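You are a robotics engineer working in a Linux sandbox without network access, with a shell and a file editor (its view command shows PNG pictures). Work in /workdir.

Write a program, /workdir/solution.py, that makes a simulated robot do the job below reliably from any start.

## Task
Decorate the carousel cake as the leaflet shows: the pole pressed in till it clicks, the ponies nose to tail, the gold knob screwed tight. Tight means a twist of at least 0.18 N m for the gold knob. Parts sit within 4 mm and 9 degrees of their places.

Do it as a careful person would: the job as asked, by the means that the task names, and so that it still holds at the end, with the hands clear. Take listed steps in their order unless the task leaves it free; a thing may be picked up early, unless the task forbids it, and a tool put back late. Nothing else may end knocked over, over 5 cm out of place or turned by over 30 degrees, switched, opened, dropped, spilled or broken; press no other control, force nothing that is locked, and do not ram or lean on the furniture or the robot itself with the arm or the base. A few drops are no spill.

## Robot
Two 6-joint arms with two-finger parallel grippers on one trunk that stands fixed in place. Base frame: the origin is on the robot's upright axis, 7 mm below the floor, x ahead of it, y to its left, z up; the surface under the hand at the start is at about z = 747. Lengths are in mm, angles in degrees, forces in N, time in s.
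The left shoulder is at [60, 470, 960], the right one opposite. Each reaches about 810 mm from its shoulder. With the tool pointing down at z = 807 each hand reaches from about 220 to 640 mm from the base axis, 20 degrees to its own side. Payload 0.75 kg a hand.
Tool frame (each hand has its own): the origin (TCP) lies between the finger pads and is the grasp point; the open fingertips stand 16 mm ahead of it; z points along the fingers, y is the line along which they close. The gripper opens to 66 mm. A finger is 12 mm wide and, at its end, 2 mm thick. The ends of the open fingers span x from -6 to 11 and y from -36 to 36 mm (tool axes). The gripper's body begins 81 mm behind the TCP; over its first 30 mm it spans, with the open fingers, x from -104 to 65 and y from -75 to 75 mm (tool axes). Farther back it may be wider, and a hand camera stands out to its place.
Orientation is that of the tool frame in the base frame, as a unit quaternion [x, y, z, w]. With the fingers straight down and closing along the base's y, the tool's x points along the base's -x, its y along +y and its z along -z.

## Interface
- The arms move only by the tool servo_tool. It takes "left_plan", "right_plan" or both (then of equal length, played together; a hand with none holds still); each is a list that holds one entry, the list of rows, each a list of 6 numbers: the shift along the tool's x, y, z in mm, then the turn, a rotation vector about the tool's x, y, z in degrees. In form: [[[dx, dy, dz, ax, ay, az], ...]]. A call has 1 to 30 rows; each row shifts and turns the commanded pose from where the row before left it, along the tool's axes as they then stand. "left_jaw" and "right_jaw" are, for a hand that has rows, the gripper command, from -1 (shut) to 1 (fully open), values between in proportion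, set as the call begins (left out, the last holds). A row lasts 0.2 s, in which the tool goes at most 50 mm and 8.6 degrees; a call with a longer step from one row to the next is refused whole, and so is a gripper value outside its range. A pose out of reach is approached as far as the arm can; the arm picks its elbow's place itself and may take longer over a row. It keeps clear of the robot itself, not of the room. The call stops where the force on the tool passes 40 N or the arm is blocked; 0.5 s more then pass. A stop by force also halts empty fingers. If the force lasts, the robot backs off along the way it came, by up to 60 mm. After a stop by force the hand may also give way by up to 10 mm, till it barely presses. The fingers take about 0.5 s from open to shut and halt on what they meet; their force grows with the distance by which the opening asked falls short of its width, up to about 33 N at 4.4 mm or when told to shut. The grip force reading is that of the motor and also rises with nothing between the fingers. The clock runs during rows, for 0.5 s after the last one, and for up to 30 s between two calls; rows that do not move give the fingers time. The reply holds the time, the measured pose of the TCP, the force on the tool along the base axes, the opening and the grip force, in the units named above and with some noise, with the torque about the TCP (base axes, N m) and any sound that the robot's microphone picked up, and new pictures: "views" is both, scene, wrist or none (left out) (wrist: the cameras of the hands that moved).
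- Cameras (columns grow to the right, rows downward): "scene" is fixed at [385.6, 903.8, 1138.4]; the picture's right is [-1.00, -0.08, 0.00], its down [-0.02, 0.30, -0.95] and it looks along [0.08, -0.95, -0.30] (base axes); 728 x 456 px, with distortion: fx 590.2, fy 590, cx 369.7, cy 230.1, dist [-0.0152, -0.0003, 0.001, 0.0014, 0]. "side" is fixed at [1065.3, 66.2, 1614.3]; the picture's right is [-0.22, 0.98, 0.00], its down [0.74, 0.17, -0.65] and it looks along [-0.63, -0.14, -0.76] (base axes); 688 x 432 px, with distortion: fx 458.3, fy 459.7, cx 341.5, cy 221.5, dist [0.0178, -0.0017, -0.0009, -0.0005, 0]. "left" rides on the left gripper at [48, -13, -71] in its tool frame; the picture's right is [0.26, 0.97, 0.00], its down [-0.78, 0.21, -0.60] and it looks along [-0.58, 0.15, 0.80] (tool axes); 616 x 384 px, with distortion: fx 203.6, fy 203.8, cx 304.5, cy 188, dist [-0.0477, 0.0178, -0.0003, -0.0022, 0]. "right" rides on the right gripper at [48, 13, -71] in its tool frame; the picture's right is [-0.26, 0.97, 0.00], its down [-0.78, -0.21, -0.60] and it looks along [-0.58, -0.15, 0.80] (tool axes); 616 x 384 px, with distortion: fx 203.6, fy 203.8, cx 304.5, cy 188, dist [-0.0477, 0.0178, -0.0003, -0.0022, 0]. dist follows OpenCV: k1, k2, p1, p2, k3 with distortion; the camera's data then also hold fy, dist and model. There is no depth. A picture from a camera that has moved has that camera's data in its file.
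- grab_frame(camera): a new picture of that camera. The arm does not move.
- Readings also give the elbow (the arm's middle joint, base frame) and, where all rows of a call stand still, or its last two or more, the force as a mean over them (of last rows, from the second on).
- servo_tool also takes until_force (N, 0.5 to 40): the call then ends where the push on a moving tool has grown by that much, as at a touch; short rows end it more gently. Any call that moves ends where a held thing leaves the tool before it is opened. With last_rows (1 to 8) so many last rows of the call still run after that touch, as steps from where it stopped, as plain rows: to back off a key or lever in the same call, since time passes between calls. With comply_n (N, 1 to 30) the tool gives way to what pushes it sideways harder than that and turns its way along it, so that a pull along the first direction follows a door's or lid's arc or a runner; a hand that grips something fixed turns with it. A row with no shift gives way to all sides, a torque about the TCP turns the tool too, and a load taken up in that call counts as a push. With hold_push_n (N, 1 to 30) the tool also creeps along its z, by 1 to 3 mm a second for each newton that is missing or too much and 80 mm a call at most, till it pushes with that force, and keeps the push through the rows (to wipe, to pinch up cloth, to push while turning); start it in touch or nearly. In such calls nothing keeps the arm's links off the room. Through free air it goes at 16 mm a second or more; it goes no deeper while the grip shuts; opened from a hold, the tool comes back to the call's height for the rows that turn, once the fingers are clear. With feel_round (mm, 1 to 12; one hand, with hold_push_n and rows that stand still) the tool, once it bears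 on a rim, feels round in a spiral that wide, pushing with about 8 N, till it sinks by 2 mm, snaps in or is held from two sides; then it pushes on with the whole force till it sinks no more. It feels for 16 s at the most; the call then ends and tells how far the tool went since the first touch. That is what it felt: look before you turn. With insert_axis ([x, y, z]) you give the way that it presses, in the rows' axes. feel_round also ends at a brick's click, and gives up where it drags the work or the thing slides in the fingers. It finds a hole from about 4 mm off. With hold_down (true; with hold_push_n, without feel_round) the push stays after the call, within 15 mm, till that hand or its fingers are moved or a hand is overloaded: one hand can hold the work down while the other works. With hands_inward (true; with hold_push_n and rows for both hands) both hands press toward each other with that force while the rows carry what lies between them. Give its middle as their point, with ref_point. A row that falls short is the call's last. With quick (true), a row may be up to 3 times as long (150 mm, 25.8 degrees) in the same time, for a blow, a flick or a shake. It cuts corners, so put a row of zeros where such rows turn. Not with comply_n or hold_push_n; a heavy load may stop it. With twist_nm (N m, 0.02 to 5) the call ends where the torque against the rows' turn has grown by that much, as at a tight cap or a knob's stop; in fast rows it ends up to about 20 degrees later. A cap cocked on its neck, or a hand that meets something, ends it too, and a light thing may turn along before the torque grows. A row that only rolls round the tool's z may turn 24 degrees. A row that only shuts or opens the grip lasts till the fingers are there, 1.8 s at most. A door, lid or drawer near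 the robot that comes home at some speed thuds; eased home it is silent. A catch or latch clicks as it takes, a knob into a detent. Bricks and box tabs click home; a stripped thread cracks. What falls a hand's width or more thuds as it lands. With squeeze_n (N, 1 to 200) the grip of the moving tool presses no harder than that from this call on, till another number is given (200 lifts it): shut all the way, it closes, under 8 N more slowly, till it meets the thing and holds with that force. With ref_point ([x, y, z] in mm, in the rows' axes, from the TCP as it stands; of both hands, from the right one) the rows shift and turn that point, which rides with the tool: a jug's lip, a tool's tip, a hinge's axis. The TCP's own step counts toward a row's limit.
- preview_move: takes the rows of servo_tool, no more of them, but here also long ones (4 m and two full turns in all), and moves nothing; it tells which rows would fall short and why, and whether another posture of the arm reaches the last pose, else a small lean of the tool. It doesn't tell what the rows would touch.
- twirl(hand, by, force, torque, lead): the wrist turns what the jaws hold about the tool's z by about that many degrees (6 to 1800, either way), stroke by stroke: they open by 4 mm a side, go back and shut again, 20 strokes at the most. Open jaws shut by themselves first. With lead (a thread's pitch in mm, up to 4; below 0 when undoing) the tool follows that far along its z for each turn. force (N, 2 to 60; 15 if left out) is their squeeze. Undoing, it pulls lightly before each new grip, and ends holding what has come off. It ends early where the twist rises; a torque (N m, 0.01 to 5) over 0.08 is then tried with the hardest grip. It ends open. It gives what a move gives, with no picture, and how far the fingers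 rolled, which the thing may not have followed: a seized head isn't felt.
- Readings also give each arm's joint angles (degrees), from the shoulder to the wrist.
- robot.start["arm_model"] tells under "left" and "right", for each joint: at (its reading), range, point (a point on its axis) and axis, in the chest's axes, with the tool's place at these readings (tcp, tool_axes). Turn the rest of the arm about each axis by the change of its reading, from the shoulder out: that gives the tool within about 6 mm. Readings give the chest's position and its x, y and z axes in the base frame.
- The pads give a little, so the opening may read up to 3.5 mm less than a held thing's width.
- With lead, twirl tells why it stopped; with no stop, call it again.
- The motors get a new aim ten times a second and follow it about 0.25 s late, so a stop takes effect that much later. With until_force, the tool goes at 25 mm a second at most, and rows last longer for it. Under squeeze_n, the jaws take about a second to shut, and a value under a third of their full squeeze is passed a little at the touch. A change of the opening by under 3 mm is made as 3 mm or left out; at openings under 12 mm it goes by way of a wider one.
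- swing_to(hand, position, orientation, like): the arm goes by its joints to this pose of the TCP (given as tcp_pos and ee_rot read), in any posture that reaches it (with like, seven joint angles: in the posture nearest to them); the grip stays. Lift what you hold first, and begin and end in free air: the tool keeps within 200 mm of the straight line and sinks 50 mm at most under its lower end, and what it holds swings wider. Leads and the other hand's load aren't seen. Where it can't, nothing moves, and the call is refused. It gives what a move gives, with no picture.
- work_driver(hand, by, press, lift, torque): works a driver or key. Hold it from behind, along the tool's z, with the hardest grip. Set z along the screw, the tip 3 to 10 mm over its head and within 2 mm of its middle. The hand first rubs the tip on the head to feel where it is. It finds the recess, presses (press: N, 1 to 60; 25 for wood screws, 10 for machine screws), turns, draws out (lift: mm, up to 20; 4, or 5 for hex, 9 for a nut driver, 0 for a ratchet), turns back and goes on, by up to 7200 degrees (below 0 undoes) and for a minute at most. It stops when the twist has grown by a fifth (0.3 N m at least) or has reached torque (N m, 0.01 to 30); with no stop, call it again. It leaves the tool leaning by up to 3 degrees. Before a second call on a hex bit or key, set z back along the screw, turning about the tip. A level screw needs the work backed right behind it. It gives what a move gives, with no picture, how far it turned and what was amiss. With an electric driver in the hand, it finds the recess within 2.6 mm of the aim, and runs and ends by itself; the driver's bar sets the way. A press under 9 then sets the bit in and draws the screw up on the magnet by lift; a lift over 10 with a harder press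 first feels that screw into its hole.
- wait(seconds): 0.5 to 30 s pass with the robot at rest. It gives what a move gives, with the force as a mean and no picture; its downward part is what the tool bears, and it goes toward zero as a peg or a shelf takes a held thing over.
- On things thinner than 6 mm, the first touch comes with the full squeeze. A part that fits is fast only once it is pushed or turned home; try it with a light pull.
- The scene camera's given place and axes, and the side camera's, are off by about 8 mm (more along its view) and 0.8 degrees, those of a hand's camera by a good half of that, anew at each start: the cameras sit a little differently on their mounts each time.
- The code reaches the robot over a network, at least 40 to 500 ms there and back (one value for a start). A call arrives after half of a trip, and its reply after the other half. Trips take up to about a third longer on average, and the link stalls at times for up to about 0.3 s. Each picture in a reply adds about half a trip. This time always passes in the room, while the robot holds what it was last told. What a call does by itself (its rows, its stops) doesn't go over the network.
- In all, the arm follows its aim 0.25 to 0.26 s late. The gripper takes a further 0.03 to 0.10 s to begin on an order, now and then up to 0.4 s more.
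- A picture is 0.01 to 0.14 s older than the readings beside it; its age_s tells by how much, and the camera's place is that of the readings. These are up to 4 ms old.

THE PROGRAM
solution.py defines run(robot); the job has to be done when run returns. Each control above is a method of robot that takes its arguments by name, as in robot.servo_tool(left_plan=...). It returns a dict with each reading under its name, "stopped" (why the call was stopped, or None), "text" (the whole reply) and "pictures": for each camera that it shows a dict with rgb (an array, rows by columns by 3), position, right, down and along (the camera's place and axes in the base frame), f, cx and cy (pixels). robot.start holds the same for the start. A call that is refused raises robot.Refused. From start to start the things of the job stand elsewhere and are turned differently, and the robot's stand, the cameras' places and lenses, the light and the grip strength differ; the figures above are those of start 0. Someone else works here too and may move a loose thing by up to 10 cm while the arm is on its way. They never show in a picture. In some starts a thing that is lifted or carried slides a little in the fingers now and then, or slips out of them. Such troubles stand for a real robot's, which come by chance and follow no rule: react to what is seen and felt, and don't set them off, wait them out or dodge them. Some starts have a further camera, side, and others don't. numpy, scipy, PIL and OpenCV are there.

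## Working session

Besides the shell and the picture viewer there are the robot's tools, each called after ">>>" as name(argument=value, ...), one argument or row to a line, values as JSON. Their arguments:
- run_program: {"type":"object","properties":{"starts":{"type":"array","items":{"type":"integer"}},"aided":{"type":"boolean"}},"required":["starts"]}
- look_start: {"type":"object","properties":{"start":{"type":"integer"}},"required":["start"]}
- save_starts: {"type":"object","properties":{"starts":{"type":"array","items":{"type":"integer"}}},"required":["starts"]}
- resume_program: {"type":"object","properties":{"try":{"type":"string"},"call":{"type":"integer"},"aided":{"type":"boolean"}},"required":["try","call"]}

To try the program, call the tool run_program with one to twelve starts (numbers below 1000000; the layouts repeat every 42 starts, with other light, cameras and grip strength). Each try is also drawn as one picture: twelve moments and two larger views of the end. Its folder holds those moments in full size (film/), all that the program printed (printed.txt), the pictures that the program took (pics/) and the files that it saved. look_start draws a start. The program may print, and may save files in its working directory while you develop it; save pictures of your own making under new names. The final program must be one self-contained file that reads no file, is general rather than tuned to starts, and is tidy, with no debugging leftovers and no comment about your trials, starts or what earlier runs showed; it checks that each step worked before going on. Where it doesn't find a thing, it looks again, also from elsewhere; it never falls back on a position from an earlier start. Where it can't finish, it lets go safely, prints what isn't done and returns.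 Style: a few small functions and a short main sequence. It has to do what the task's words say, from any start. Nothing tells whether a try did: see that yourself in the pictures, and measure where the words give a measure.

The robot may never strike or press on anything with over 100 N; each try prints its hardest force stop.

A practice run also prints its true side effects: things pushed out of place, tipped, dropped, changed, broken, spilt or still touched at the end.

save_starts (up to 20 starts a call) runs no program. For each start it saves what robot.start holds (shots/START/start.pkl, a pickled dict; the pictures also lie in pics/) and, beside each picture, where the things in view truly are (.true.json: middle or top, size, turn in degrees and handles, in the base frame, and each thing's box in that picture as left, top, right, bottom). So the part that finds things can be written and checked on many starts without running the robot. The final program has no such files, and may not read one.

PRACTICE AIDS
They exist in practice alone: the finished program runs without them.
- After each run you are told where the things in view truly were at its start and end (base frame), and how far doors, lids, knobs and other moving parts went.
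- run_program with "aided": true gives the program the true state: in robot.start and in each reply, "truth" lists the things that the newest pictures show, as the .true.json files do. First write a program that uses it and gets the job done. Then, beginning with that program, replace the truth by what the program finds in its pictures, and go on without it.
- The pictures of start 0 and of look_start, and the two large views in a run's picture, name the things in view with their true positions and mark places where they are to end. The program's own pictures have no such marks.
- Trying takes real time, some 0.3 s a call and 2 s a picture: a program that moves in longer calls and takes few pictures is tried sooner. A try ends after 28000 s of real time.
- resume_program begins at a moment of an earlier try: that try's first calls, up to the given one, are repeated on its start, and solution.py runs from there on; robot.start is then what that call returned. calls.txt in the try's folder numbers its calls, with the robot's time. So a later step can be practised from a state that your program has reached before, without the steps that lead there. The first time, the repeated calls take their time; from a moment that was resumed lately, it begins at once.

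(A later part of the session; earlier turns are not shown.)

```bash
cd /workdir && sed -n 355,435p solution.py
```

```text
LEAFLET = Kind("leaflet", Shape([plate("white", 422, (0, 0), (154, 267), (157, 265), (4, 0))], spacing=6), 360)
RACK = Kind("rack", holder_shape(48, 108.5, 19, RACK_HOLES, 3), 180)
BLOCK = Kind("block", holder_shape(55, 26, 31, BLOCK_HOLES, 3), 180)
PINK_MERINGUE = Kind("pink meringue", meringue_shape("pink"), 0, (5.5,), 24, 3, 5)
YELLOW_MERINGUE = Kind("yellow meringue", meringue_shape("yellow"), 0, (5.5,), 24, 3, 5)
POLE = Kind("pole", Shape([drum("white", 5, 0, 170), drum("white", 12, 22, 34)]), 0, (37,), 10, 22)
DECK = Kind("deck", deck_shape(), 60, (6.5,), 24, 136, spins=(-15, 15, 30))
BARREL = Kind("barrel", Shape([drum("white", 15, 0, 72), drum("hole", 5.5, -0.05, 72.05)]
                              + [drum("gold", 15.1, z - 1.3, z + 1.3) for z in (6.5, 36, 65.5)]), 0, (50, 36), 30, 120)
PINK_PONY = Kind("pink pony", pony_shape(), 360, (64,), 5, 13)
WHITE_PONY = Kind("white pony", pony_shape(), 360, (64,), 5, 13)
CANOPY = Kind("canopy", canopy_shape(), 45, (24,), 24, 48, spins=(-15, 15))
KNOB = Kind("knob", Shape([drum("gold", 13.8, 0, 13.5), drum("gold", 8, 13.5, 27.5)]), 0, (3,), 27, 6)
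FLAG = Kind("flag", Shape([drum("white", 2.5, 0, 54, sides=12), plate("blue", 2, (2, 34), (27, 44), (2, 54))]),
            360, (36,), 5, 14, spins=(-25, 25, -50, 50))

KIT = ([CAKE, LEAFLET, DECK, CANOPY, RACK, BLOCK, BARREL, KNOB, POLE, FLAG]
       + [PINK_PONY, WHITE_PONY] * 3 + [PINK_MERINGUE, YELLOW_MERINGUE] * 4)
PONIES, MERINGUES = (PINK_PONY, WHITE_PONY), (PINK_MERINGUE, YELLOW_MERINGUE)
HOLES = {POLE: {BLOCK: BLOCK_HOLES + 5 * UP}, FLAG: {BLOCK: BLOCK_HOLES},
         **dict.fromkeys(PONIES, {RACK: RACK_HOLES, DECK: SOCKETS})}


# ---------------------------------------------------------------- seeing

class View:
    """One picture of a hand camera; pose is the camera's, blockers are the robot's shapes with their poses."""

    def __init__(self, picture, pose=None, blockers=()):
        self.rgb, self.pose, self.blockers = picture["rgb"], pose, list(blockers)
        self.focus = np.array([picture["f"], picture.get("fy", picture["f"])])
        self.centre = np.array([picture["cx"], picture["cy"]]) - 0.5
        self.lens = np.array(picture.get("dist", np.zeros(5)), float)
        self.cast = np.zeros(3, np.float32)
        self.cast = colour_cast(self.tones(np.mgrid[:self.rgb.shape[1]:6, :self.rgb.shape[0]:6].T))

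    def project(self, points):
        return self.project_local((points - self.pose[:3, 3]) @ self.pose[:3, :3])

    def project_local(self, points):
        depth = np.maximum(points[..., 2], 0.3 * norm(points, axis=-1))
        x, y = points[..., 0] / depth, points[..., 1] / depth
        k1, k2, p1, p2, k3 = self.lens
        square = x * x + y * y
        gain = 1 + square * (k1 + square * (k2 + square * k3))
        return np.stack([x * gain + 2 * p1 * x * y + p2 * (square + 2 * x * x),
                         y * gain + 2 * p2 * x * y + p1 * (square + 2 * y * y)], -1) * self.focus + self.centre

    def shows(self, pixels, border=4):
        return ((pixels > border) & (pixels < np.array(self.rgb.shape[1::-1]) - 1 - border)).all(-1)

    def uncovered(self, bodies):
        """A mask of the pixels on which none of the bodies (shape, pose) falls."""
        mask = np.ones(self.rgb.shape[:2], np.uint8)
        for shape, pose in bodies:
            for corners in shape.corners:
                cv2.fillConvexPoly(mask, cv2.convexHull(self.project(apply(pose, corners)).round().astype(np.int32)), 0)
        return cv2.erode(mask, None)

    def sample(self, pixels):
        """The picture's values at a two-dimensional array of pixels."""
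        return cv2.remap(self.rgb, pixels.astype(np.float32), None, cv2.INTER_LINEAR,
                         borderMode=cv2.BORDER_REPLICATE).astype(np.float32)

    def tones(self, pixels):
        """Like sample, in the palette's terms."""
        mix = np.array([[1 / 3, 1, 0], [1 / 3, -1, 1], [1 / 3, 0, -1]], np.float32)
        return np.log(self.sample(pixels) + 12) @ mix - self.cast


def colour_misfit(tones, colour):
    return (((tones - COLOUR_MEAN[colour]) / COLOUR_SPREAD[colour]) ** 2).sum(-1)


def colour_cast(tones):
    """How far a picture's tones lie off the palette's: roughly by the hand and the table, then finely by the table."""
    def having(colour, tint, misfit):
        return tones[colour_misfit(tones - tint, COLOUR[colour]) < misfit] - COLOUR_MEAN[COLOUR[colour]]

    tint = max(np.outer(np.linspace(-0.2, 0.2, 11), [0, 1, 0]),
               key=lambda tint: len(having("hand", tint, 3)) + len(having("table", tint, 3)))
```

```bash
cd /workdir && sed -n 697,1100p solution.py
```

```text
    def settle(self, goal, tolerance, point=(0, 0, 0)):
        """Correct the tool's pose in free air till that point of it is where the goal would have it."""
        made_up = self.made_up
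        for limit in (np.inf, np.inf, np.inf, 15, 12, 10, 8):
            error = norm((apply(goal, point) - apply(self.tool, point)) * [1, 1, 0.5])
            if error < tolerance:
                break
            if error > limit:
                self.command = self.command + self.made_up - made_up   # so that the next move stops pushing
                self.give_up("is held back")
            self.glide(goal)

    def jaw(self, opening):
        return {f"{self.name}_jaw": float(np.clip(opening / 33 - 1, -1, 1))}

    def snap(self):
        picture = self.robot.grab_frame(camera=self.name)["pictures"][self.name]
        self.reading = solve_joints(within_reach(inv(self.shoulder) @ camera_pose(picture) @ inv(self.mount), 605.5))
        return View(picture, self.camera_at(self.reading, self.faults), self.bodies(self.joints, self.opening, False))


# ---------------------------------------------------------------- calibration

# Place of the tool, azimuth and lean, mirrored for the right hand.
SURVEY = [(250, 80, 1020, 0, 3), (330, 180, 1000, -35, 25), (410, 140, 1000, -40, 4), (470, 210, 1010, -105, 10),
          (480, 320, 1000, 0, -8), (400, 240, 1010, 70, 12), (520, 480, 1000, -10, -5), (470, 560, 1000, -80, 25),
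          (330, 330, 1040, -40, 48), (250, 380, 1010, 5, 3)]


def features(view):
    """The directions (camera axes) and descriptors of the small features in a view."""
    def ray(pixels):
        flat = (pixels - [340, 240]) / 600
        square = (flat ** 2).sum(-1, keepdims=True)
        return np.concatenate([2 * flat, 1 - square], -1) / (1 + square)

    source = view.project_local(ray(np.dstack(np.meshgrid(np.arange(680.0), np.arange(480.0)))))
    grey = cv2.remap(cv2.cvtColor(view.rgb, cv2.COLOR_RGB2GRAY), source.astype(np.float32), None, cv2.INTER_CUBIC,
                     borderMode=cv2.BORDER_REPLICATE)
    sift = cv2.SIFT_create(2000, contrastThreshold=0.012, enable_precise_upscale=True)
    spots, looks = sift.detectAndCompute(grey, view.shows(source).astype(np.uint8))
    small = np.array([spot.size < 9 for spot in spots])
    return ray(np.array([spot.pt for spot in spots]))[small], np.sqrt(looks / looks.sum(1)[:, None])[small]


def match_features(views):
    """Rows of two view numbers and the two directions in which they show the same feature of the room."""
    found, rows = [features(view) for view in views], []
    for (i, (rays, looks)), (j, (other_rays, other_looks)) in combinations(enumerate(found), 2):
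        similar = looks @ other_looks.T
        each, partner = np.arange(len(looks)), similar.argmax(1)
        mutual, best = similar.argmax(0)[partner] == each, similar[each, partner]
        similar[each, partner] = 0
        on_hand = norm(rays - other_rays[partner], axis=1) < 0.02
        good = mutual & (1 - best < 0.6 * (1 - similar.max(1))) & ~on_hand
        rows.append(np.c_[np.full((good.sum(), 2), [i, j]), rays[good], other_rays[partner[good]]])
    return np.concatenate(rows)


def calibrate(arms, readings, views):
    """Find the arms' faults that make the lines of sight to each feature meet; readings and views go by arm."""
    matches = match_features(sum(views, []))
    first, second = matches[:, :2].T.astype(int)

    def misses(faults):
        cameras = np.concatenate(list(map(Arm.camera_at, arms, readings, np.split(faults, 2))))
        one = np.einsum("nij,nj->ni", cameras[first, :3, :3], matches[:, 2:5])
        two = np.einsum("nij,nj->ni", cameras[second, :3, :3], matches[:, 5:])
        base = cameras[first, :3, 3] - cameras[second, :3, 3]
        across, other = np.cross(base, one), np.cross(base, two)
        return views[0][0].focus[0] * (across * two).sum(1) / np.sqrt((across ** 2 + other ** 2).sum(1))

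    spread = np.tile(FAULT_SPREAD, 2)
    faults = 0 * spread
    for scale in (10, 8, 6, 4, 3, 2, 1.5, 1, 0.7, 0.5, 0.4) + (0.3,) * 6:
        miss = misses(faults)
        slopes = np.transpose([(misses(faults + 1e-4 * axis) - miss) / 1e-4 for axis in np.eye(len(faults))])
        weight = 1 / (scale + miss ** 2 / (4 * scale)) ** 2
        matrix = slopes.T @ (slopes * weight[:, None]) + np.diag(spread ** -2.0)
        faults -= np.linalg.solve(matrix, slopes.T @ (weight * miss) + faults / spread ** 2)
    return np.split(faults, 2)


def adopt_faults(arm, faults, readings, views):
    """Take on the faults, measure where the fingertips are, and give the views their true poses."""
    for view in views:
        view.pose, view.blockers = arm.mount @ from_row(faults), []
    arm.faults, arm.tips = faults, fit_shape(FINGERTIPS, np.eye(4), [1, 1, 2, 0, 0, 0], views, [], -1e4)[0]
    for view, reading in zip(views, readings):
        view.pose = arm.camera_at(reading, faults)
        view.blockers = arm.bodies(reading + joint_error(faults, reading), arm.opening, False)


def lookouts(arm, aside=0, higher=0):
    return [arm.solve_nearest(shift(x, arm.side * y - 60 + aside, z + higher) @ pointing(arm.side * azimuth, lean))
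            for x, y, z, azimuth, lean in SURVEY]


def survey(arms):
    """Look over the table with both hands from high up, calibrate them, and give the views."""
    readings, views = np.zeros((2, len(SURVEY), 6)), [[], []]
    for arm in arms[::-1]:
        arm.sweep([HOME])
    for index, arm in enumerate(arms):
        for number, joints in enumerate(lookouts(arm)):
            arm.sweep([joints])
            views[index].append(arm.snap())
            readings[index, number] = arm.reading
        arm.sweep([HOME])
    for share in zip(arms, calibrate(arms, readings, views), readings, views):
        adopt_faults(*share)
    return sum(views, [])


# ---------------------------------------------------------------- finding the things

GRID = 4.0
CLEARLY_SEEN, FAINTLY_SEEN = 0.58, 0.3
REDNESS = np.array([0, 1, -1])
WORK_AREA = (170, -820), (960, 680)


@dataclass(eq=False)
class Thing:
    kind: Kind
    pose: np.ndarray
    base: "Thing" = None    # what it stands in or on
    height: float = 0.0     # at which its foot rests there
    lost: bool = False
    done: bool = False

    @property
    def place(self):
        return self.pose[:3, 3]

    def is_at(self, pose):
        """Whether it stands there, however it is turned. A thing that goes in deep is centred by its place."""
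        error = inv(pose) @ self.pose
        return norm(error[:3, 3]) < (7 if self.kind.depth > 5 else 3.5) and tilt_of(error) < 12

    def turn_to(self, pose):
        """The least turn after which it looks as it would at that pose."""
        return wrap(yaw_of(inv(self.pose) @ pose), self.kind.period or 1)

    def pose_like(self, pose):
        """Of the poses at which it looks as it does now, the one nearest to that pose."""
        return self.pose @ turn("z", yaw_of(inv(self.pose) @ pose) - self.turn_to(pose))


class Mosaic:
    """The views laid together from above: how much each spot at a height over the table has a colour."""

    def __init__(self, views, known, table, low, high):
        self.masks, self.layers = {view: view.uncovered(known) for view in views}, {}
        self.grid = np.dstack(np.meshgrid(*map(np.arange, low, high, (GRID, GRID)), table, indexing="ij"))

    def layer(self, height, colour):
        if (height, colour) not in self.layers:
            total, count = 0.0, 0.7
            for view, mask in self.masks.items():
                pixels = view.project(self.grid + height * UP).astype(np.float32)
                tones = view.tones(pixels)
                weight = cv2.remap(mask, pixels, None, cv2.INTER_NEAREST) * (1 - likeness(tones, COLOUR["hand"]))
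                total, count = total + weight * likeness(tones, colour) ** 2, count + weight
            self.layers[height, colour] = total / count
        return self.layers[height, colour]

    def match(self, shape, pose):
        """For each spot, how much more the shape's colours show within its outline than round it."""
        points, colours = shape.top_view(pose, GRID)
        met, rise = np.isfinite(points[..., 2]), 8 * (1 + shape.radius // 100)
        distance, nearest = ndimage.distance_transform_edt(~met, return_indices=True)
        heights, colours = np.round(points[..., 2][tuple(nearest)] / rise) * rise, colours[tuple(nearest)]
        marks, halo = met & (colours != COLOUR["unknown"]), ~met & (distance < 3.5)
        kernel = (marks / marks.sum() - halo / halo.sum()).astype(np.float32)
        return sum(cv2.filter2D(self.layer(height, colour), -1, kernel * (heights == height) * (colours == colour))
                   for height, colour in set(zip(heights[marks], colours[marks])))

    def candidates(self, shape, postures, count):
        """The likeliest poses of the shape."""
        scores = np.array([self.match(shape, pose) for pose in postures])
        best = scores.max(0)
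        for _ in range(count):
            i, j = np.unravel_index(best.argmax(), best.shape)
            yield shift(*self.grid[i, j]) @ postures[scores[:, i, j].argmax()]
            best[norm(self.grid - self.grid[i, j], axis=-1) < 20] = 0

    def table_spots(self):
        """Points on the table top, well inside its edges."""
        patches = ndimage.label(ndimage.binary_opening(self.layer(0, COLOUR["table"]) > 0.4, iterations=2))[0]
        cells = np.argwhere(patches.T == np.bincount(patches[patches > 0]).argmax())
        top = cv2.fillConvexPoly(np.zeros(patches.shape, np.uint8), cv2.convexHull(cells.astype(np.int32)), 1)
        return self.grid[::3, ::3][ndimage.binary_erosion(top, iterations=8)[::3, ::3]]


def postures(kind):
    """The ways in which a thing may stand on the table, and those in which it may lie there.

    The barrel's ends are alike: the one that lies nearer to the robot counts as its top.
    """
    standing = [] if kind in HOLES else [np.eye(4)]
    rolls = (90, -90)[:1 + bool(kind.period)] if kind.grips and not kind.wide else ()
    lying = [shift(z=kind.shape.size[1] / 2) @ turn("x", roll) for roll in rolls]
    step = min(30, 900 / kind.shape.radius) + 3
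    return ([turn("z", yaw) @ pose for pose in standing for yaw in np.arange(0, kind.period or 1, step)],
            [turn("z", yaw) @ pose for pose in lying for yaw in np.arange(180 * (kind is BARREL), 360, step / 2)])


class Scene:
    """Where the arms, the table and the things on it are."""

    def __init__(self, arms):
        self.arms, self.ground, self.table, self.spots = arms, Thing(PLINTH, np.eye(4)), 742.0, None
        self.things = [self.ground] + [Thing(kind, np.eye(4), lost=True) for kind in KIT]

    def __getitem__(self, kind):
        return next(thing for thing in self.things if thing.kind is kind)

    def on(self, base):
        return [thing for thing in self.things if thing.base is base]

    def bodies(self, *but):
        return [(thing.kind.shape, thing.pose) for thing in self.things if not thing.lost and thing not in but]

    def other(self, arm):
        return self.arms[arm is self.arms[0]]

    def cloud(self, *but):
        return np.concatenate([apply(pose, shape.cloud) for shape, pose in self.bodies(*but)])

    def look(self, arm):
        view, other = arm.snap(), self.other(arm)
        view.blockers += other.bodies(other.joints, other.opening)
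        if arm.held:
            self.move(arm.held, arm.tool @ arm.grip)
        return view

    def locate(self, thing, views, spread, frame=None):
        """Correct a thing's pose from the views, if need be by a wider search. False if they do not show it."""
        start, others, needed = thing.pose, self.bodies(thing), FAINTLY_SEEN
        for spin, scale in [(spin, 1) for spin in (0, *thing.kind.spins)] + [(0, 2.5)]:
            if scale == 1 or needed < CLEARLY_SEEN + 0.1:
                pose, seen = fit_shape(thing.kind.shape, start @ turn("z", spin), np.multiply(spread, scale), views,
                                       others, self.table, frame)
                if seen > needed:
                    self.move(thing, pose)
                    needed = seen + 0.1
        return needed > FAINTLY_SEEN

    def rises(self, thing, guesses, stray, views):
        """For each guess at how far a thing is above its pose: how well it is seen near there, and how far above."""
        spread, others = [1.5, 1.5, stray, 1.2, 1.2, 4 * bool(thing.kind.period)], self.bodies(thing)
        for guess in guesses:
            pose, seen = fit_shape(thing.kind.shape, shift(z=guess) @ thing.pose, spread, views, others, self.table)
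            yield seen, (pose - thing.pose)[2, 3]

    def move(self, thing, pose):
        """Give a thing a new pose; what stands on it goes along."""
        for other in self.on(thing):
            self.move(other, pose @ inv(thing.pose) @ other.pose)
        thing.pose = pose

    def put(self, thing, base, seat):
        """Note that a thing is at this pose in the frame of its base."""
        self.move(thing, base.pose @ seat)
        thing.base, thing.height, thing.lost = base, base.height + seat[2, 3], False

    def vacant(self, thing, pose):
        middle = apply(pose, thing.kind.shape.middle)
        return all(norm(apply(other, shape.middle) - middle) > 12 for shape, other in self.bodies(thing))

    def best_fit(self, thing, poses, spread, views):
        """The best of the fits that begin at these poses; None unless the views bear it out."""
        fits = [fit_shape(thing.kind.shape, pose, spread, views, self.bodies(thing), self.table)
                for pose in poses if self.vacant(thing, pose)]
        fits = [(pose, seen) for pose, seen in fits
                if seen > CLEARLY_SEEN and self.vacant(thing, pose) and right_tint(thing.kind, pose, views)]
        return max(fits, key=lambda fit: fit[1])[0] if fits else None

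    def try_poses(self, thing, base, poses, spread, views):
        pose = self.best_fit(thing, poses, spread, views) if thing.lost else None
        if pose is not None:
            self.put(thing, base, inv(base.pose) @ pose)


def right_tint(kind, pose, views):
    """False for a pony at whose pose the views show sugar of the other colour."""
    if kind not in PONIES:
        return True
    points = apply(pose, [[(-11, 0, 41), (8, 0, 38), (11, 0, 49), (15, 0, 55)]])
    tones = np.concatenate([view.tones(view.project(points))[view.shows(view.project(points))] for view in views])
    pink = np.average(tones @ REDNESS, weights=likeness(tones, COLOUR["sugar"]) ** 2) > 0.12
    return pink == (kind is PINK_PONY)


def search_holes(scene, thing, views):
    spread = [1.5, 1.5, 1, 2.5, 2.5, 20 * bool(thing.kind.period)]
    for kind, holes in HOLES[thing.kind].items():
        for hole in holes:
            poses = [scene[kind].pose @ upright(hole, yaw + 30) for yaw in np.arange(0, thing.kind.period or 1, 60)]
            scene.try_poses(thing, scene[kind], poses, spread, views)


def search_table(scene, thing, views):
    kind, mosaic = thing.kind, Mosaic(views, scene.bodies(), scene.table, *WORK_AREA)
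    spreads = [5, 5, 8 if kind is CAKE else 1.5, 0, 0, 5 * bool(kind.period)], [5, 5, 1.5, 3, 3, 5]
    for poses, spread in zip(postures(kind), spreads):
        if thing.lost and poses:
            scene.try_poses(thing, scene.ground, mosaic.candidates(kind.shape, poses, 6), spread, views)


def presence(scene, meringue, places, views):
    """For each place on the board, the share of the sights of it that show the meringue's colour."""
    colours = [meringue.kind.shape.colours[0], COLOUR["board"], COLOUR["ring"], COLOUR["table"]]
    points, votes, count = places[:, None] + circle(4, 10, 5), 1, 2
    for view in views:
        pixels, behind = view.project(points), trace(view, scene.bodies(meringue), points.reshape(-1, 3), scene.table)[1]
        clear = view.shows(pixels) & np.isin(behind, colours[1:]).reshape(len(places), -1)
        nearest = np.argmin([colour_misfit(view.tones(pixels), colour) for colour in colours], axis=0)
        votes, count = votes + (clear & (nearest == 0)).sum(1), count + clear.sum(1)
    return votes / count


def search_board(scene, meringue, views):
    cake, seats = scene[CAKE], np.concatenate([circle(radius, BOARD, 180) for radius in range(110, 140, 4)])
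    seats = seats[KDTree(scene.cloud(cake)).query(apply(cake.pose, seats))[0] > 14]
    shares = presence(scene, meringue, apply(cake.pose, seats), views)
    if shares.max() > 0.7:
        near = norm(seats - seats[shares.argmax()], axis=1) < 20
        scene.put(meringue, cake, shift(*np.average(seats, axis=0, weights=near * shares ** 4)))


def search_cake(scene, views):
    """Find the cake, keeping its rings' numbers, and take the table's height from it."""
    cake, before = scene[CAKE], scene[CAKE].pose
    search_table(scene, cake, views)
    if not cake.lost:
        scene.move(cake, cake.pose_like(before))
        scene.table = cake.place[2]
        scene.spots = Mosaic(views, [], scene.table, *WORK_AREA).table_spots()


def search(scene, views):
    """Look in the views for the things that are lost. Gives those that still are."""
    if scene[CAKE].lost:
        search_cake(scene, views)
    for thing in scene.things:
        if thing.lost and thing.base not in (None, scene.ground) and thing.kind not in MERINGUES:
            scene.try_poses(thing, thing.base, [thing.pose @ turn("z", spin) for spin in (0, *thing.kind.spins)],
                            [1.5, 1.5, 1, 1.2, 1.2, 4 * bool(thing.kind.period)], views)
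        if thing.lost and thing.kind in HOLES:
            search_holes(scene, thing, views)
        if thing.lost and thing.kind in MERINGUES and not scene[CAKE].lost:
            search_board(scene, thing, views)
        if thing.lost and thing.kind is not CAKE:
            search_table(scene, thing, views)
    return [thing for thing in scene.things if thing.lost]


def saddle_misfit(scene, pose, views):
    """With the deck at this pose, how badly the red saddles of the ponies set on it agree with the views."""
    scene.move(scene[DECK], pose)
    bodies = scene.bodies(*[pony for pony in scene.on(scene[DECK]) if not pony.done])
    region, misfit = np.mgrid[-9:9:3, -9:10:3, 39:50:5].reshape(3, -1).T, 0
    points = np.array([apply(pose @ seat, region) for seat in PONY_SEATS])
    for view in views:
        pixels, colours = view.project(points), trace(view, bodies, points.reshape(-1, 3), scene.table)[1]
        seen, expected = (np.sqrt((red & view.shows(pixels)).sum(1) + 1) for red in
                          (view.tones(pixels) @ REDNESS > 0.4, colours.reshape(6, -1) == COLOUR["red"]))
        misfit += (np.where(seen < expected, 1, 0.08) * (seen - expected) ** 2).sum()   # other things are red too
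    return misfit


def follow_deck(scene, views):
    """See by the ponies on it whether the deck has spun on by whole sockets."""
    start = scene[DECK].pose
    spin = min(range(-180, 180, 60),
               key=lambda angle: saddle_misfit(scene, start @ turn("z", angle), views) + np.sqrt(abs(angle) / 2))
    scene.move(scene[DECK], start @ turn("z", spin))


def clear_of_deck(scene, pony, views):
    """Whether the views show the deck with its sockets below the foot of the lifted pony."""
    seen, rise = max(scene.rises(scene[DECK], (0, 18, 28), 4, views))
    return seen > CLEARLY_SEEN and (pony.place - scene[DECK].place)[2] - rise > 17


# ---------------------------------------------------------------- planning

PAD, BACKED_OFF = np.array([2.25, 0.0, 11.0]), shift(z=-40)
SPARE, HOPELESS, TURN_STEP = 10, 25, 7.5
AZIMUTHS, LEANS = np.arange(0, 360, TURN_STEP), np.arange(-21, 71, 7)


def crowding(bodies, points, table, margin):
    """A cost that is 0 while the bodies keep that margin from the points and the table, and great if they touch."""
    gaps = np.concatenate([np.r_[shape.gaps(apply(inv(pose), points), margin),
                                 min((shape.points @ pose[2, :3]).min() + pose[2, 3] - table, margin)]
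                           for shape, pose in bodies])
    return ((1 - gaps / margin) ** 2).sum() + 10 * np.maximum(1 - gaps, 0).sum()


def strain(joints):
    """A cost for joint angles near or past their limits."""
```

```bash
cd /workdir && sed -n 1100,1450p solution.py
```

```text
    """A cost for joint angles near or past their limits."""
    margin = joint_margin(joints)
    return np.where(margin < 0, np.inf, (np.maximum(20 - margin, 0) / 12) ** 2 + (joints[..., 3] / 150) ** 2)


@lru_cache(maxsize=None)
def grips_on(kind):
    """The tool's poses in the frame of a gripped thing, by height, lean and azimuth."""
    return np.array([[shift(z=height + 5 * cos(lean) + 5 * abs(sin(lean))) @ pointing(AZIMUTHS, lean) @ shift(*-PAD)
                      for lean in LEANS] for height in kind.grips])


def unseen(arm, tools, point, bodies):
    """For each pose of the tool, whether the point is out of its camera's picture or behind one of the bodies."""
    cameras = tools @ arm.mount
    x, y, z = np.moveaxis(inv(cameras)[..., :3, :] @ [*point, 1], -1, 0)
    hidden, sights = (abs(x) > 1.3 * z) | (abs(y) > 0.78 * z), cameras[..., :3, 3].reshape(-1, 3) - point
    for shape, pose in bodies:
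        reach = shape.cast(apply(inv(pose), point), unit(sights) @ pose[:3, :3])[0]
        hidden |= (reach < norm(sights, axis=1)).reshape(z.shape)
    return hidden


@lru_cache(maxsize=None)
def own_costs(kind, arm):
    """How awkward each grip is on a thing by itself.

    A thin thing should not hide its foot and its hole from the camera, nor be turned by the fingers as they shut.
    """
    grips, cloud = grips_on(kind), kind.shape.cloud
    costs, sides = np.zeros(grips.shape[:3]), cloud[norm(cloud[:, :2], axis=1) > kind.width]
    for index in np.ndindex(costs.shape):
        costs[index] = crowding([(hand_shape(kind.width + SPARE, arm.side), grips[index])], cloud, -np.inf, 12)
        if not kind.stands:
            eye = (grips[index] @ arm.mount)[:3, 3]
            costs[index] += 2 * (kind.shape.cast(eye, unit(np.outer([3, -12], UP) - eye))[0] < norm(eye) - 18).sum()
            costs[index] += 2 * (crowding([(hand_shape(kind.width), grips[index])], sides, -np.inf, 1) > 7)
    if kind is FLAG:   # its pennant has to lie straight between the fingers, and not cover its stick
        costs += 30 * abs(sin(AZIMUTHS)) + 3 * np.outer(LEANS < 14, AZIMUTHS == 180)
    return costs - costs.min() + ((LEANS[:, None] - 15) / 60) ** 2 + 0.2 * np.arange(len(grips))[:, None, None]


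def place_costs(scene, arm, thing, pose, rise, spun=False):
    """How awkward each grip is for the arm, with the thing at that pose and risen above it.

    Grips that do not suit the thing are left out, unless it is to be spun till they do.
    """
    tools, points = pose @ grips_on(thing.kind), scene.cloud(thing)
    points = points[norm(points - pose[:3, 3], axis=1) < 400]
    stages = arm.solve(tools), arm.solve(tools @ BACKED_OFF)
    costs = np.maximum(strain(stages[0]), strain(arm.solve(shift(z=rise) @ tools)))
    for snag in arm.snags:
        costs += 6 * np.exp(-(((tools - snag) / [0.8, 0.8, 0.8, 60]) ** 2).sum((-1, -2)))
    costs[costs + own_costs(thing.kind, arm) * (not spun) > HOPELESS] = np.inf
    for index in zip(*np.nonzero(costs < np.inf)):
        costs[index] += np.nanmax([crowding(arm.bodies(joints[index], thing.kind.width + SPARE), points, scene.table, 12)
                                   for joints in stages])
    return costs


def entry_costs(scene, arm, thing, pose):
    """A cost for each grip with which the hand would not see the hole or the pin for a thing at that pose."""
    kind, mouth = thing.kind, pose @ shift(z=thing.kind.depth + 2)
    tools = mouth @ shift(z=10) @ grips_on(kind)
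    hidden = unseen(arm, tools, mouth[:3, 3], scene.bodies(thing))
    if kind is BARREL:   # it hides the pole's tip, so more of the pole has to be in the picture
        hidden |= unseen(arm, tools, mouth[:3, 3] - 25 * UP, [])
    return hidden * 6 * (kind.depth > 5 and not kind.wide)


def obstacles(scene, arm):
    other = scene.other(arm)
    return np.concatenate([scene.cloud(arm.held)] + [apply(pose, shape.cloud)
                                                     for shape, pose in other.bodies(other.joints, other.opening)])


def travel(scene, arm, goal, opening=None):
    """Go to these joint angles by the route that keeps the hand and its load best clear of everything."""
    points, width = obstacles(scene, arm), opening or arm.opening

    def raised(joints, height):
        tool = arm.tool_at(joints)
        joints = arm.solve_nearest(shift(z=max(scene.table + height - tool[2, 3], 0)) @ tool, 600)
        return np.clip(joints, JOINT_LOW - 3, JOINT_HIGH + 3)

    def cost(route):
        total = 0
        for start, end in zip([arm.joints] + route, route):
            for joints in stretch(start, end, 20, 8):
                load = [(arm.held.kind.shape, arm.tool_at(joints) @ arm.grip)] if arm.held else []
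                total += 0.02 + crowding(arm.bodies(joints, width) + load, points, scene.table, 30)
        return total

    routes = [[raised(arm.joints, height), *detour, raised(goal, height), goal]
              for height in (130, 190, 250, 310, 370, 430) for detour in ([], [raised(HOME, height)])]
    arm.sweep(min([[goal]] + routes, key=cost), **(arm.jaw(opening) if opening else {}))


def free_spots(scene, thing):
    """Poses on the table, clear of everything else, at which a thing can change hands."""
    room = KDTree(scene.cloud(thing)[:, :2]).query(scene.spots[:, :2])[0] - thing.kind.shape.size[0] / 2
    spots, room = scene.spots[room > 12], room[room > 12]
    spans = np.array([norm((spots - arm.stand[:3, 3])[:, :2], axis=1) for arm in scene.arms])
    best = {(np.max(spans + [[bias], [-bias]], axis=0) - 2 * np.minimum(room, 60)).argmin() for bias in (-70, 0, 70)}
    return [upright(spots[index]) for index in best]


def by_yaw(costs):
    """From costs by arm, station, height, lean and azimuth: those by arm, station, yaw of the thing and grip."""
    rolled = [np.roll(costs, -yaw, -1).reshape(2, len(costs[0]), -1) for yaw in range(len(AZIMUTHS))]
    return np.stack(rolled, 2).astype(np.float32)


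def move_costs(costs, entries, own, station, yaw):
    """From a station and yaw of the thing: the cost of one move, by arm, end station, end yaw and grip.

    A move within a station turns the thing where it stands, so the grip must suit every yaw on the way.
    """
    ends, half = costs + entries + 1, len(AZIMUTHS) // 2
    ahead, behind = np.split(np.roll(costs[:, station], -yaw, 1), [half], axis=1)
    arcs = [np.maximum.accumulate(ahead, 1), np.maximum.accumulate(behind[:, ::-1], 1)[:, ::-1]]
    ends[:, station] = np.roll(np.concatenate(arcs, 1) + abs(wrap(AZIMUTHS))[:, None] / 200, yaw, 1)
    return ends + (own + costs[:, station, yaw] + 1.5)[:, None, None]


def best_moves(scene, thing, stations, goal):
    """The least cost of moving a thing from the first station (base, pose) to the goal, and the first move."""
    kind = thing.kind
    own = np.array([own_costs(kind, arm).ravel() for arm in scene.arms], np.float32)
    costs = by_yaw([[place_costs(scene, arm, thing, pose, kind.depth + 6 if number == goal else 25)
                     for number, (_, pose) in enumerate(stations)] for arm in scene.arms])
    entries = by_yaw([[entry_costs(scene, arm, thing, pose) for _, pose in stations] for arm in scene.arms])
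    steps = np.array([[move_costs(costs, entries, own, station, yaw).min((0, 3)) for yaw in range(len(AZIMUTHS))]
                      for station in range(len(stations))])
    remaining = np.full(steps.shape[:2], np.inf)
    remaining[goal, AZIMUTHS % (kind.period or TURN_STEP) == 0] = 0
    for _ in range(3):
        remaining = np.minimum(remaining, (steps + remaining).min((2, 3)))
    yaw = round(yaw_of(inv(stations[0][1]) @ thing.pose) / TURN_STEP)
    total = move_costs(costs, entries, own, 0, yaw) + remaining[..., None]
    arm, station, yaw, grip = np.unravel_index(total.argmin(), total.shape)
    base, pose = stations[station]
    return total.min(), (scene.arms[arm], grips_on(kind).reshape(-1, 4, 4)[grip], base, pose @ turn("z", AZIMUTHS[yaw]))


def next_move(scene, thing, base, goal, relays):
    """Arm, grip, base and pose for the next move of a thing on its way to the goal."""
    stations = [(thing.base, thing.pose)] * (not thing.is_at(goal)) + [(base, goal)]
    cost, move = best_moves(scene, thing, stations, len(stations) - 1)
    if cost > 7:
        spots = [(scene.ground, spot) for spot in free_spots(scene, thing) if thing.kind.stands]
        spots += [(base, base.pose @ seat) for seat in relays]
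        cost, move = best_moves(scene, thing, stations + spots, len(stations) - 1)
    if cost > 2 * HOPELESS:
        raise Trouble(f"no hand can bring the {thing.kind.name} to its place")
    return move


# ---------------------------------------------------------------- handling

STILL = np.zeros(6)


def park(scene, arm):
    if abs(arm.joints - HOME).max() > 5:
        travel(scene, arm, HOME)


def check(scene, thing, views, stray=1.5):
    """See a thing, and correct its pose."""
    lies = tilt_of(thing.pose) > 20
    level = thing.base is scene.ground and not lies
    scene.move(thing, shift(z=thing.height - thing.place[2]) @ thing.pose)
    if level:
        scene.move(thing, upright(thing.place, yaw_of(thing.pose)))
    lean, spin = 1.2 * (not level), atan2(2 * stray, max(thing.kind.shape.size[:2])) * bool(thing.kind.period or lies)
    if not scene.locate(thing, views, [stray, stray, 0.7, lean, lean, max(spin, 4 * bool(thing.kind.spins))]):
        raise Trouble(f"the {thing.kind.name} is not where it should be")


def reach_for(scene, arm, thing, grip, spare=SPARE + 2):
    """Bring the open fingers round a thing, looking at it on the way."""
    park(scene, scene.other(arm))
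    travel(scene, arm, arm.solve_nearest(thing.pose @ grip @ BACKED_OFF), thing.kind.width + spare)
    check(scene, thing, [scene.look(arm)], 2)
    arm.settle(arm.tool_at(arm.solve_nearest(thing.pose @ grip @ shift(z=-20))), 2.5, PAD)
    arm.settle(thing.pose @ grip, 1, PAD)


def gripped(arm, thing):
    return -4 < arm.opening - thing.kind.width < 2


def grasp(arm, thing):
    arm.send([STILL], squeeze_n=thing.kind.squeeze, **arm.jaw(0))
    if not gripped(arm, thing):
        raise Trouble(f"the fingers missed the {thing.kind.name}")
    arm.held, arm.grip = thing, inv(arm.tool) @ thing.pose


def release(arm, thing):
    """Open the fingers and draw them back from the thing."""
    arm.held = None
    arm.follow([arm.joints] * 2, **arm.jaw(max(arm.opening, thing.kind.width + SPARE)))
    arm.glide(arm.tool @ BACKED_OFF, 8)


def swivel(arm, pose, angle, step=4, **options):
    """Turn the held thing from a pose about its own axis."""
    angles = np.linspace(0, angle, int(abs(angle) / step) + 2)[1:]
    arm.follow([arm.solve_nearest(tool) for tool in pose @ turn("z", angles) @ inv(arm.grip)], **options)


def look_ahead(scene, arm, base, mouth, grip):
    """See from two sides where the base is, before a wide thing in the hand hides it."""
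    views = []
    for angle in (-40 * arm.side, 0):
        travel(scene, arm, arm.solve_nearest(mouth @ upright(20 * UP, angle) @ grip, 595), 66)
        views.append(scene.look(arm))
    check(scene, base, views)


def allow_for_slide(scene, arm):
    """See whether the held thing has slid far down in the fingers."""
    thing, views = arm.held, [scene.look(arm)]
    seen, rise = max(scene.rises(thing, (0, -7, -14), 2, views), key=lambda fit: fit[0] + 0.2 * (fit[1] > -5))
    if seen > CLEARLY_SEEN and rise < -5:
        arm.grip = inv(arm.tool) @ shift(z=rise) @ thing.pose


def aim(scene, arm, base):
    """See where the base is, and how the held thing lies in the fingers. False if that does not show."""
    thing, views = arm.held, [scene.look(arm)]
    if not gripped(arm, thing):
        raise Trouble(f"the {thing.kind.name} has left the fingers")
    pads = upright(apply(arm.tool, PAD), yaw_of(arm.tool @ turn("z", 90)))
    seen = scene.locate(thing, views, [1.5, 1, 0.7, 1.5, 1.5, 3 * bool(thing.kind.period)], pads)
    arm.grip = inv(arm.tool) @ thing.pose
    if base is not scene.ground and not thing.kind.wide:
        check(scene, base, views)
    return seen


def lower(arm, goal, pushes):
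    """Lower the held thing to a pose, pushing a little harder at each try. Gives how far it stays above."""
    for push in pushes:
        arm.glide(goal @ inv(arm.grip), 3, push=push)
        gap = (inv(goal) @ arm.tool @ arm.grip)[2, 3]
        if gap < 1:
            break
    return gap


def tip_inward(arm, deck):
    """Tip the held pony toward the pole: leaning outward, it would wedge in its socket when it is lifted."""
    pony, inward = arm.held, unit((deck.place - arm.held.place) * [1, 1, 0])
    angle = np.clip(6 - np.degrees(pony.pose[:3, 2] @ inward), 0, 4.5)
    arm.glide(from_row([*pony.place, *angle * np.cross(UP, inward)]) @ shift(*-pony.place) @ arm.tool)


def lift_out(scene, arm):
    """Lift the held thing clear of its base. If the deck comes along, lower it again."""
    thing, base, start = arm.held, arm.held.base, arm.tool
    if base is scene[DECK]:
        tip_inward(arm, base)
    thing.base = None
    arm.glide(shift(z=35 + thing.kind.depth * (base is scene[POLE])) @ arm.tool, 8)
    if base is scene[DECK] and not clear_of_deck(scene, thing, [scene.look(arm)]):
        thing.base = base
        arm.glide(start, 3, push=1)
        raise Trouble("the deck comes up with the pony")


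def set_down(scene, arm, base, seat, back=False):
    """Carry the held thing over its seat on the base and lower it there. Back where it stood it may go unseen."""
    thing = arm.held
    depth = 0 if base is scene.ground else thing.kind.depth
    pushes, nearer = (0.5, 1.5, 2.5) + (4, 5.5) * (depth > 5), 0

    def above(height):
        pose = shift(*nearer * unit(arm.tool[:2, 0])) @ base.pose @ seat   # one camera judges distance poorly
        return shift(z=height) @ pose if base is scene.ground else pose @ shift(z=height)

    def hover(height, tolerance):
        goal = above(depth + height) @ inv(arm.grip)
        if norm((goal - arm.tool)[:2, 3]) > 30:
            raise Trouble(f"the place for the {thing.kind.name} has moved")
        arm.settle(goal, tolerance, arm.grip[:3, 3])

    lift_out(scene, arm)
    travel(scene, arm, arm.solve_nearest(above(depth + 27) @ inv(arm.grip)))
    allow_for_slide(scene, arm)
    for nearer in [0] if base.kind is DECK and not back else [0, 0, 2, -2]:   # a miss may set the deck spinning
        hover(12, 3)
        with suppress(*[Trouble] * back):
            aim(scene, arm, base)
        hover(4, 0.9)
        if lower(arm, above(max(depth - 9, 0)), pushes) < (2.5 if depth else 4.5):
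            break
        arm.glide(shift(z=15) @ arm.tool, 1.5)
    else:
        raise Trouble(f"the {thing.kind.name} does not go into its place")
    scene.put(thing, base, seat)
    for height in np.arange(0, depth - 9, 20)[::-1]:
        lower(arm, above(height), pushes)


def straighten(scene, arm, base, seat):
    """Turn the held thing, which should stand at its seat on the base, till it faces as the seat does."""
    thing = arm.held
    for _ in range(3):
        seen = aim(scene, arm, base)
        if thing.kind in PONIES and not (seen and thing.is_at(base.pose @ seat)):
            thing.base = None
            raise Trouble(f"the {thing.kind.name} stands beside its place")
        angle = yaw_of(inv(thing.pose) @ base.pose @ seat)
        if abs(angle) > 1:
            swivel(arm, arm.tool @ arm.grip, angle)
        if abs(angle) < 10:
            break
    scene.put(thing, base, seat)


def is_missing(scene, thing, views):
    """Correct a thing's pose from views from high up. True if it is loose and no longer there."""
    if thing.kind in MERINGUES and thing.done:
        return not thing.base.lost and presence(scene, thing, thing.place[None], views)[0] < 0.35
    try:
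        check(scene, thing, views)
    except Trouble:
        return thing.base is scene.ground or not scene.on(thing) and not thing.done
    if thing.kind is DECK and scene.on(thing):
        follow_deck(scene, views)
    return False


def look_round(scene):
    """Look over the table till everything that is not built in is seen again, where it was or elsewhere."""
    for aside in (0, 50, -50):
        views = []
        for arm in scene.arms:
            park(scene, scene.other(arm))
            for joints in lookouts(arm, aside, 70 * (scene[POLE].base is scene[CAKE])):
                travel(scene, arm, joints, 66)
                views.append(scene.look(arm))
        for thing in scene.things[1:]:
            if not thing.lost and is_missing(scene, thing, views):
                thing.lost, thing.done = True, False
        lost = search(scene, views)
        if not lost:
            return
```

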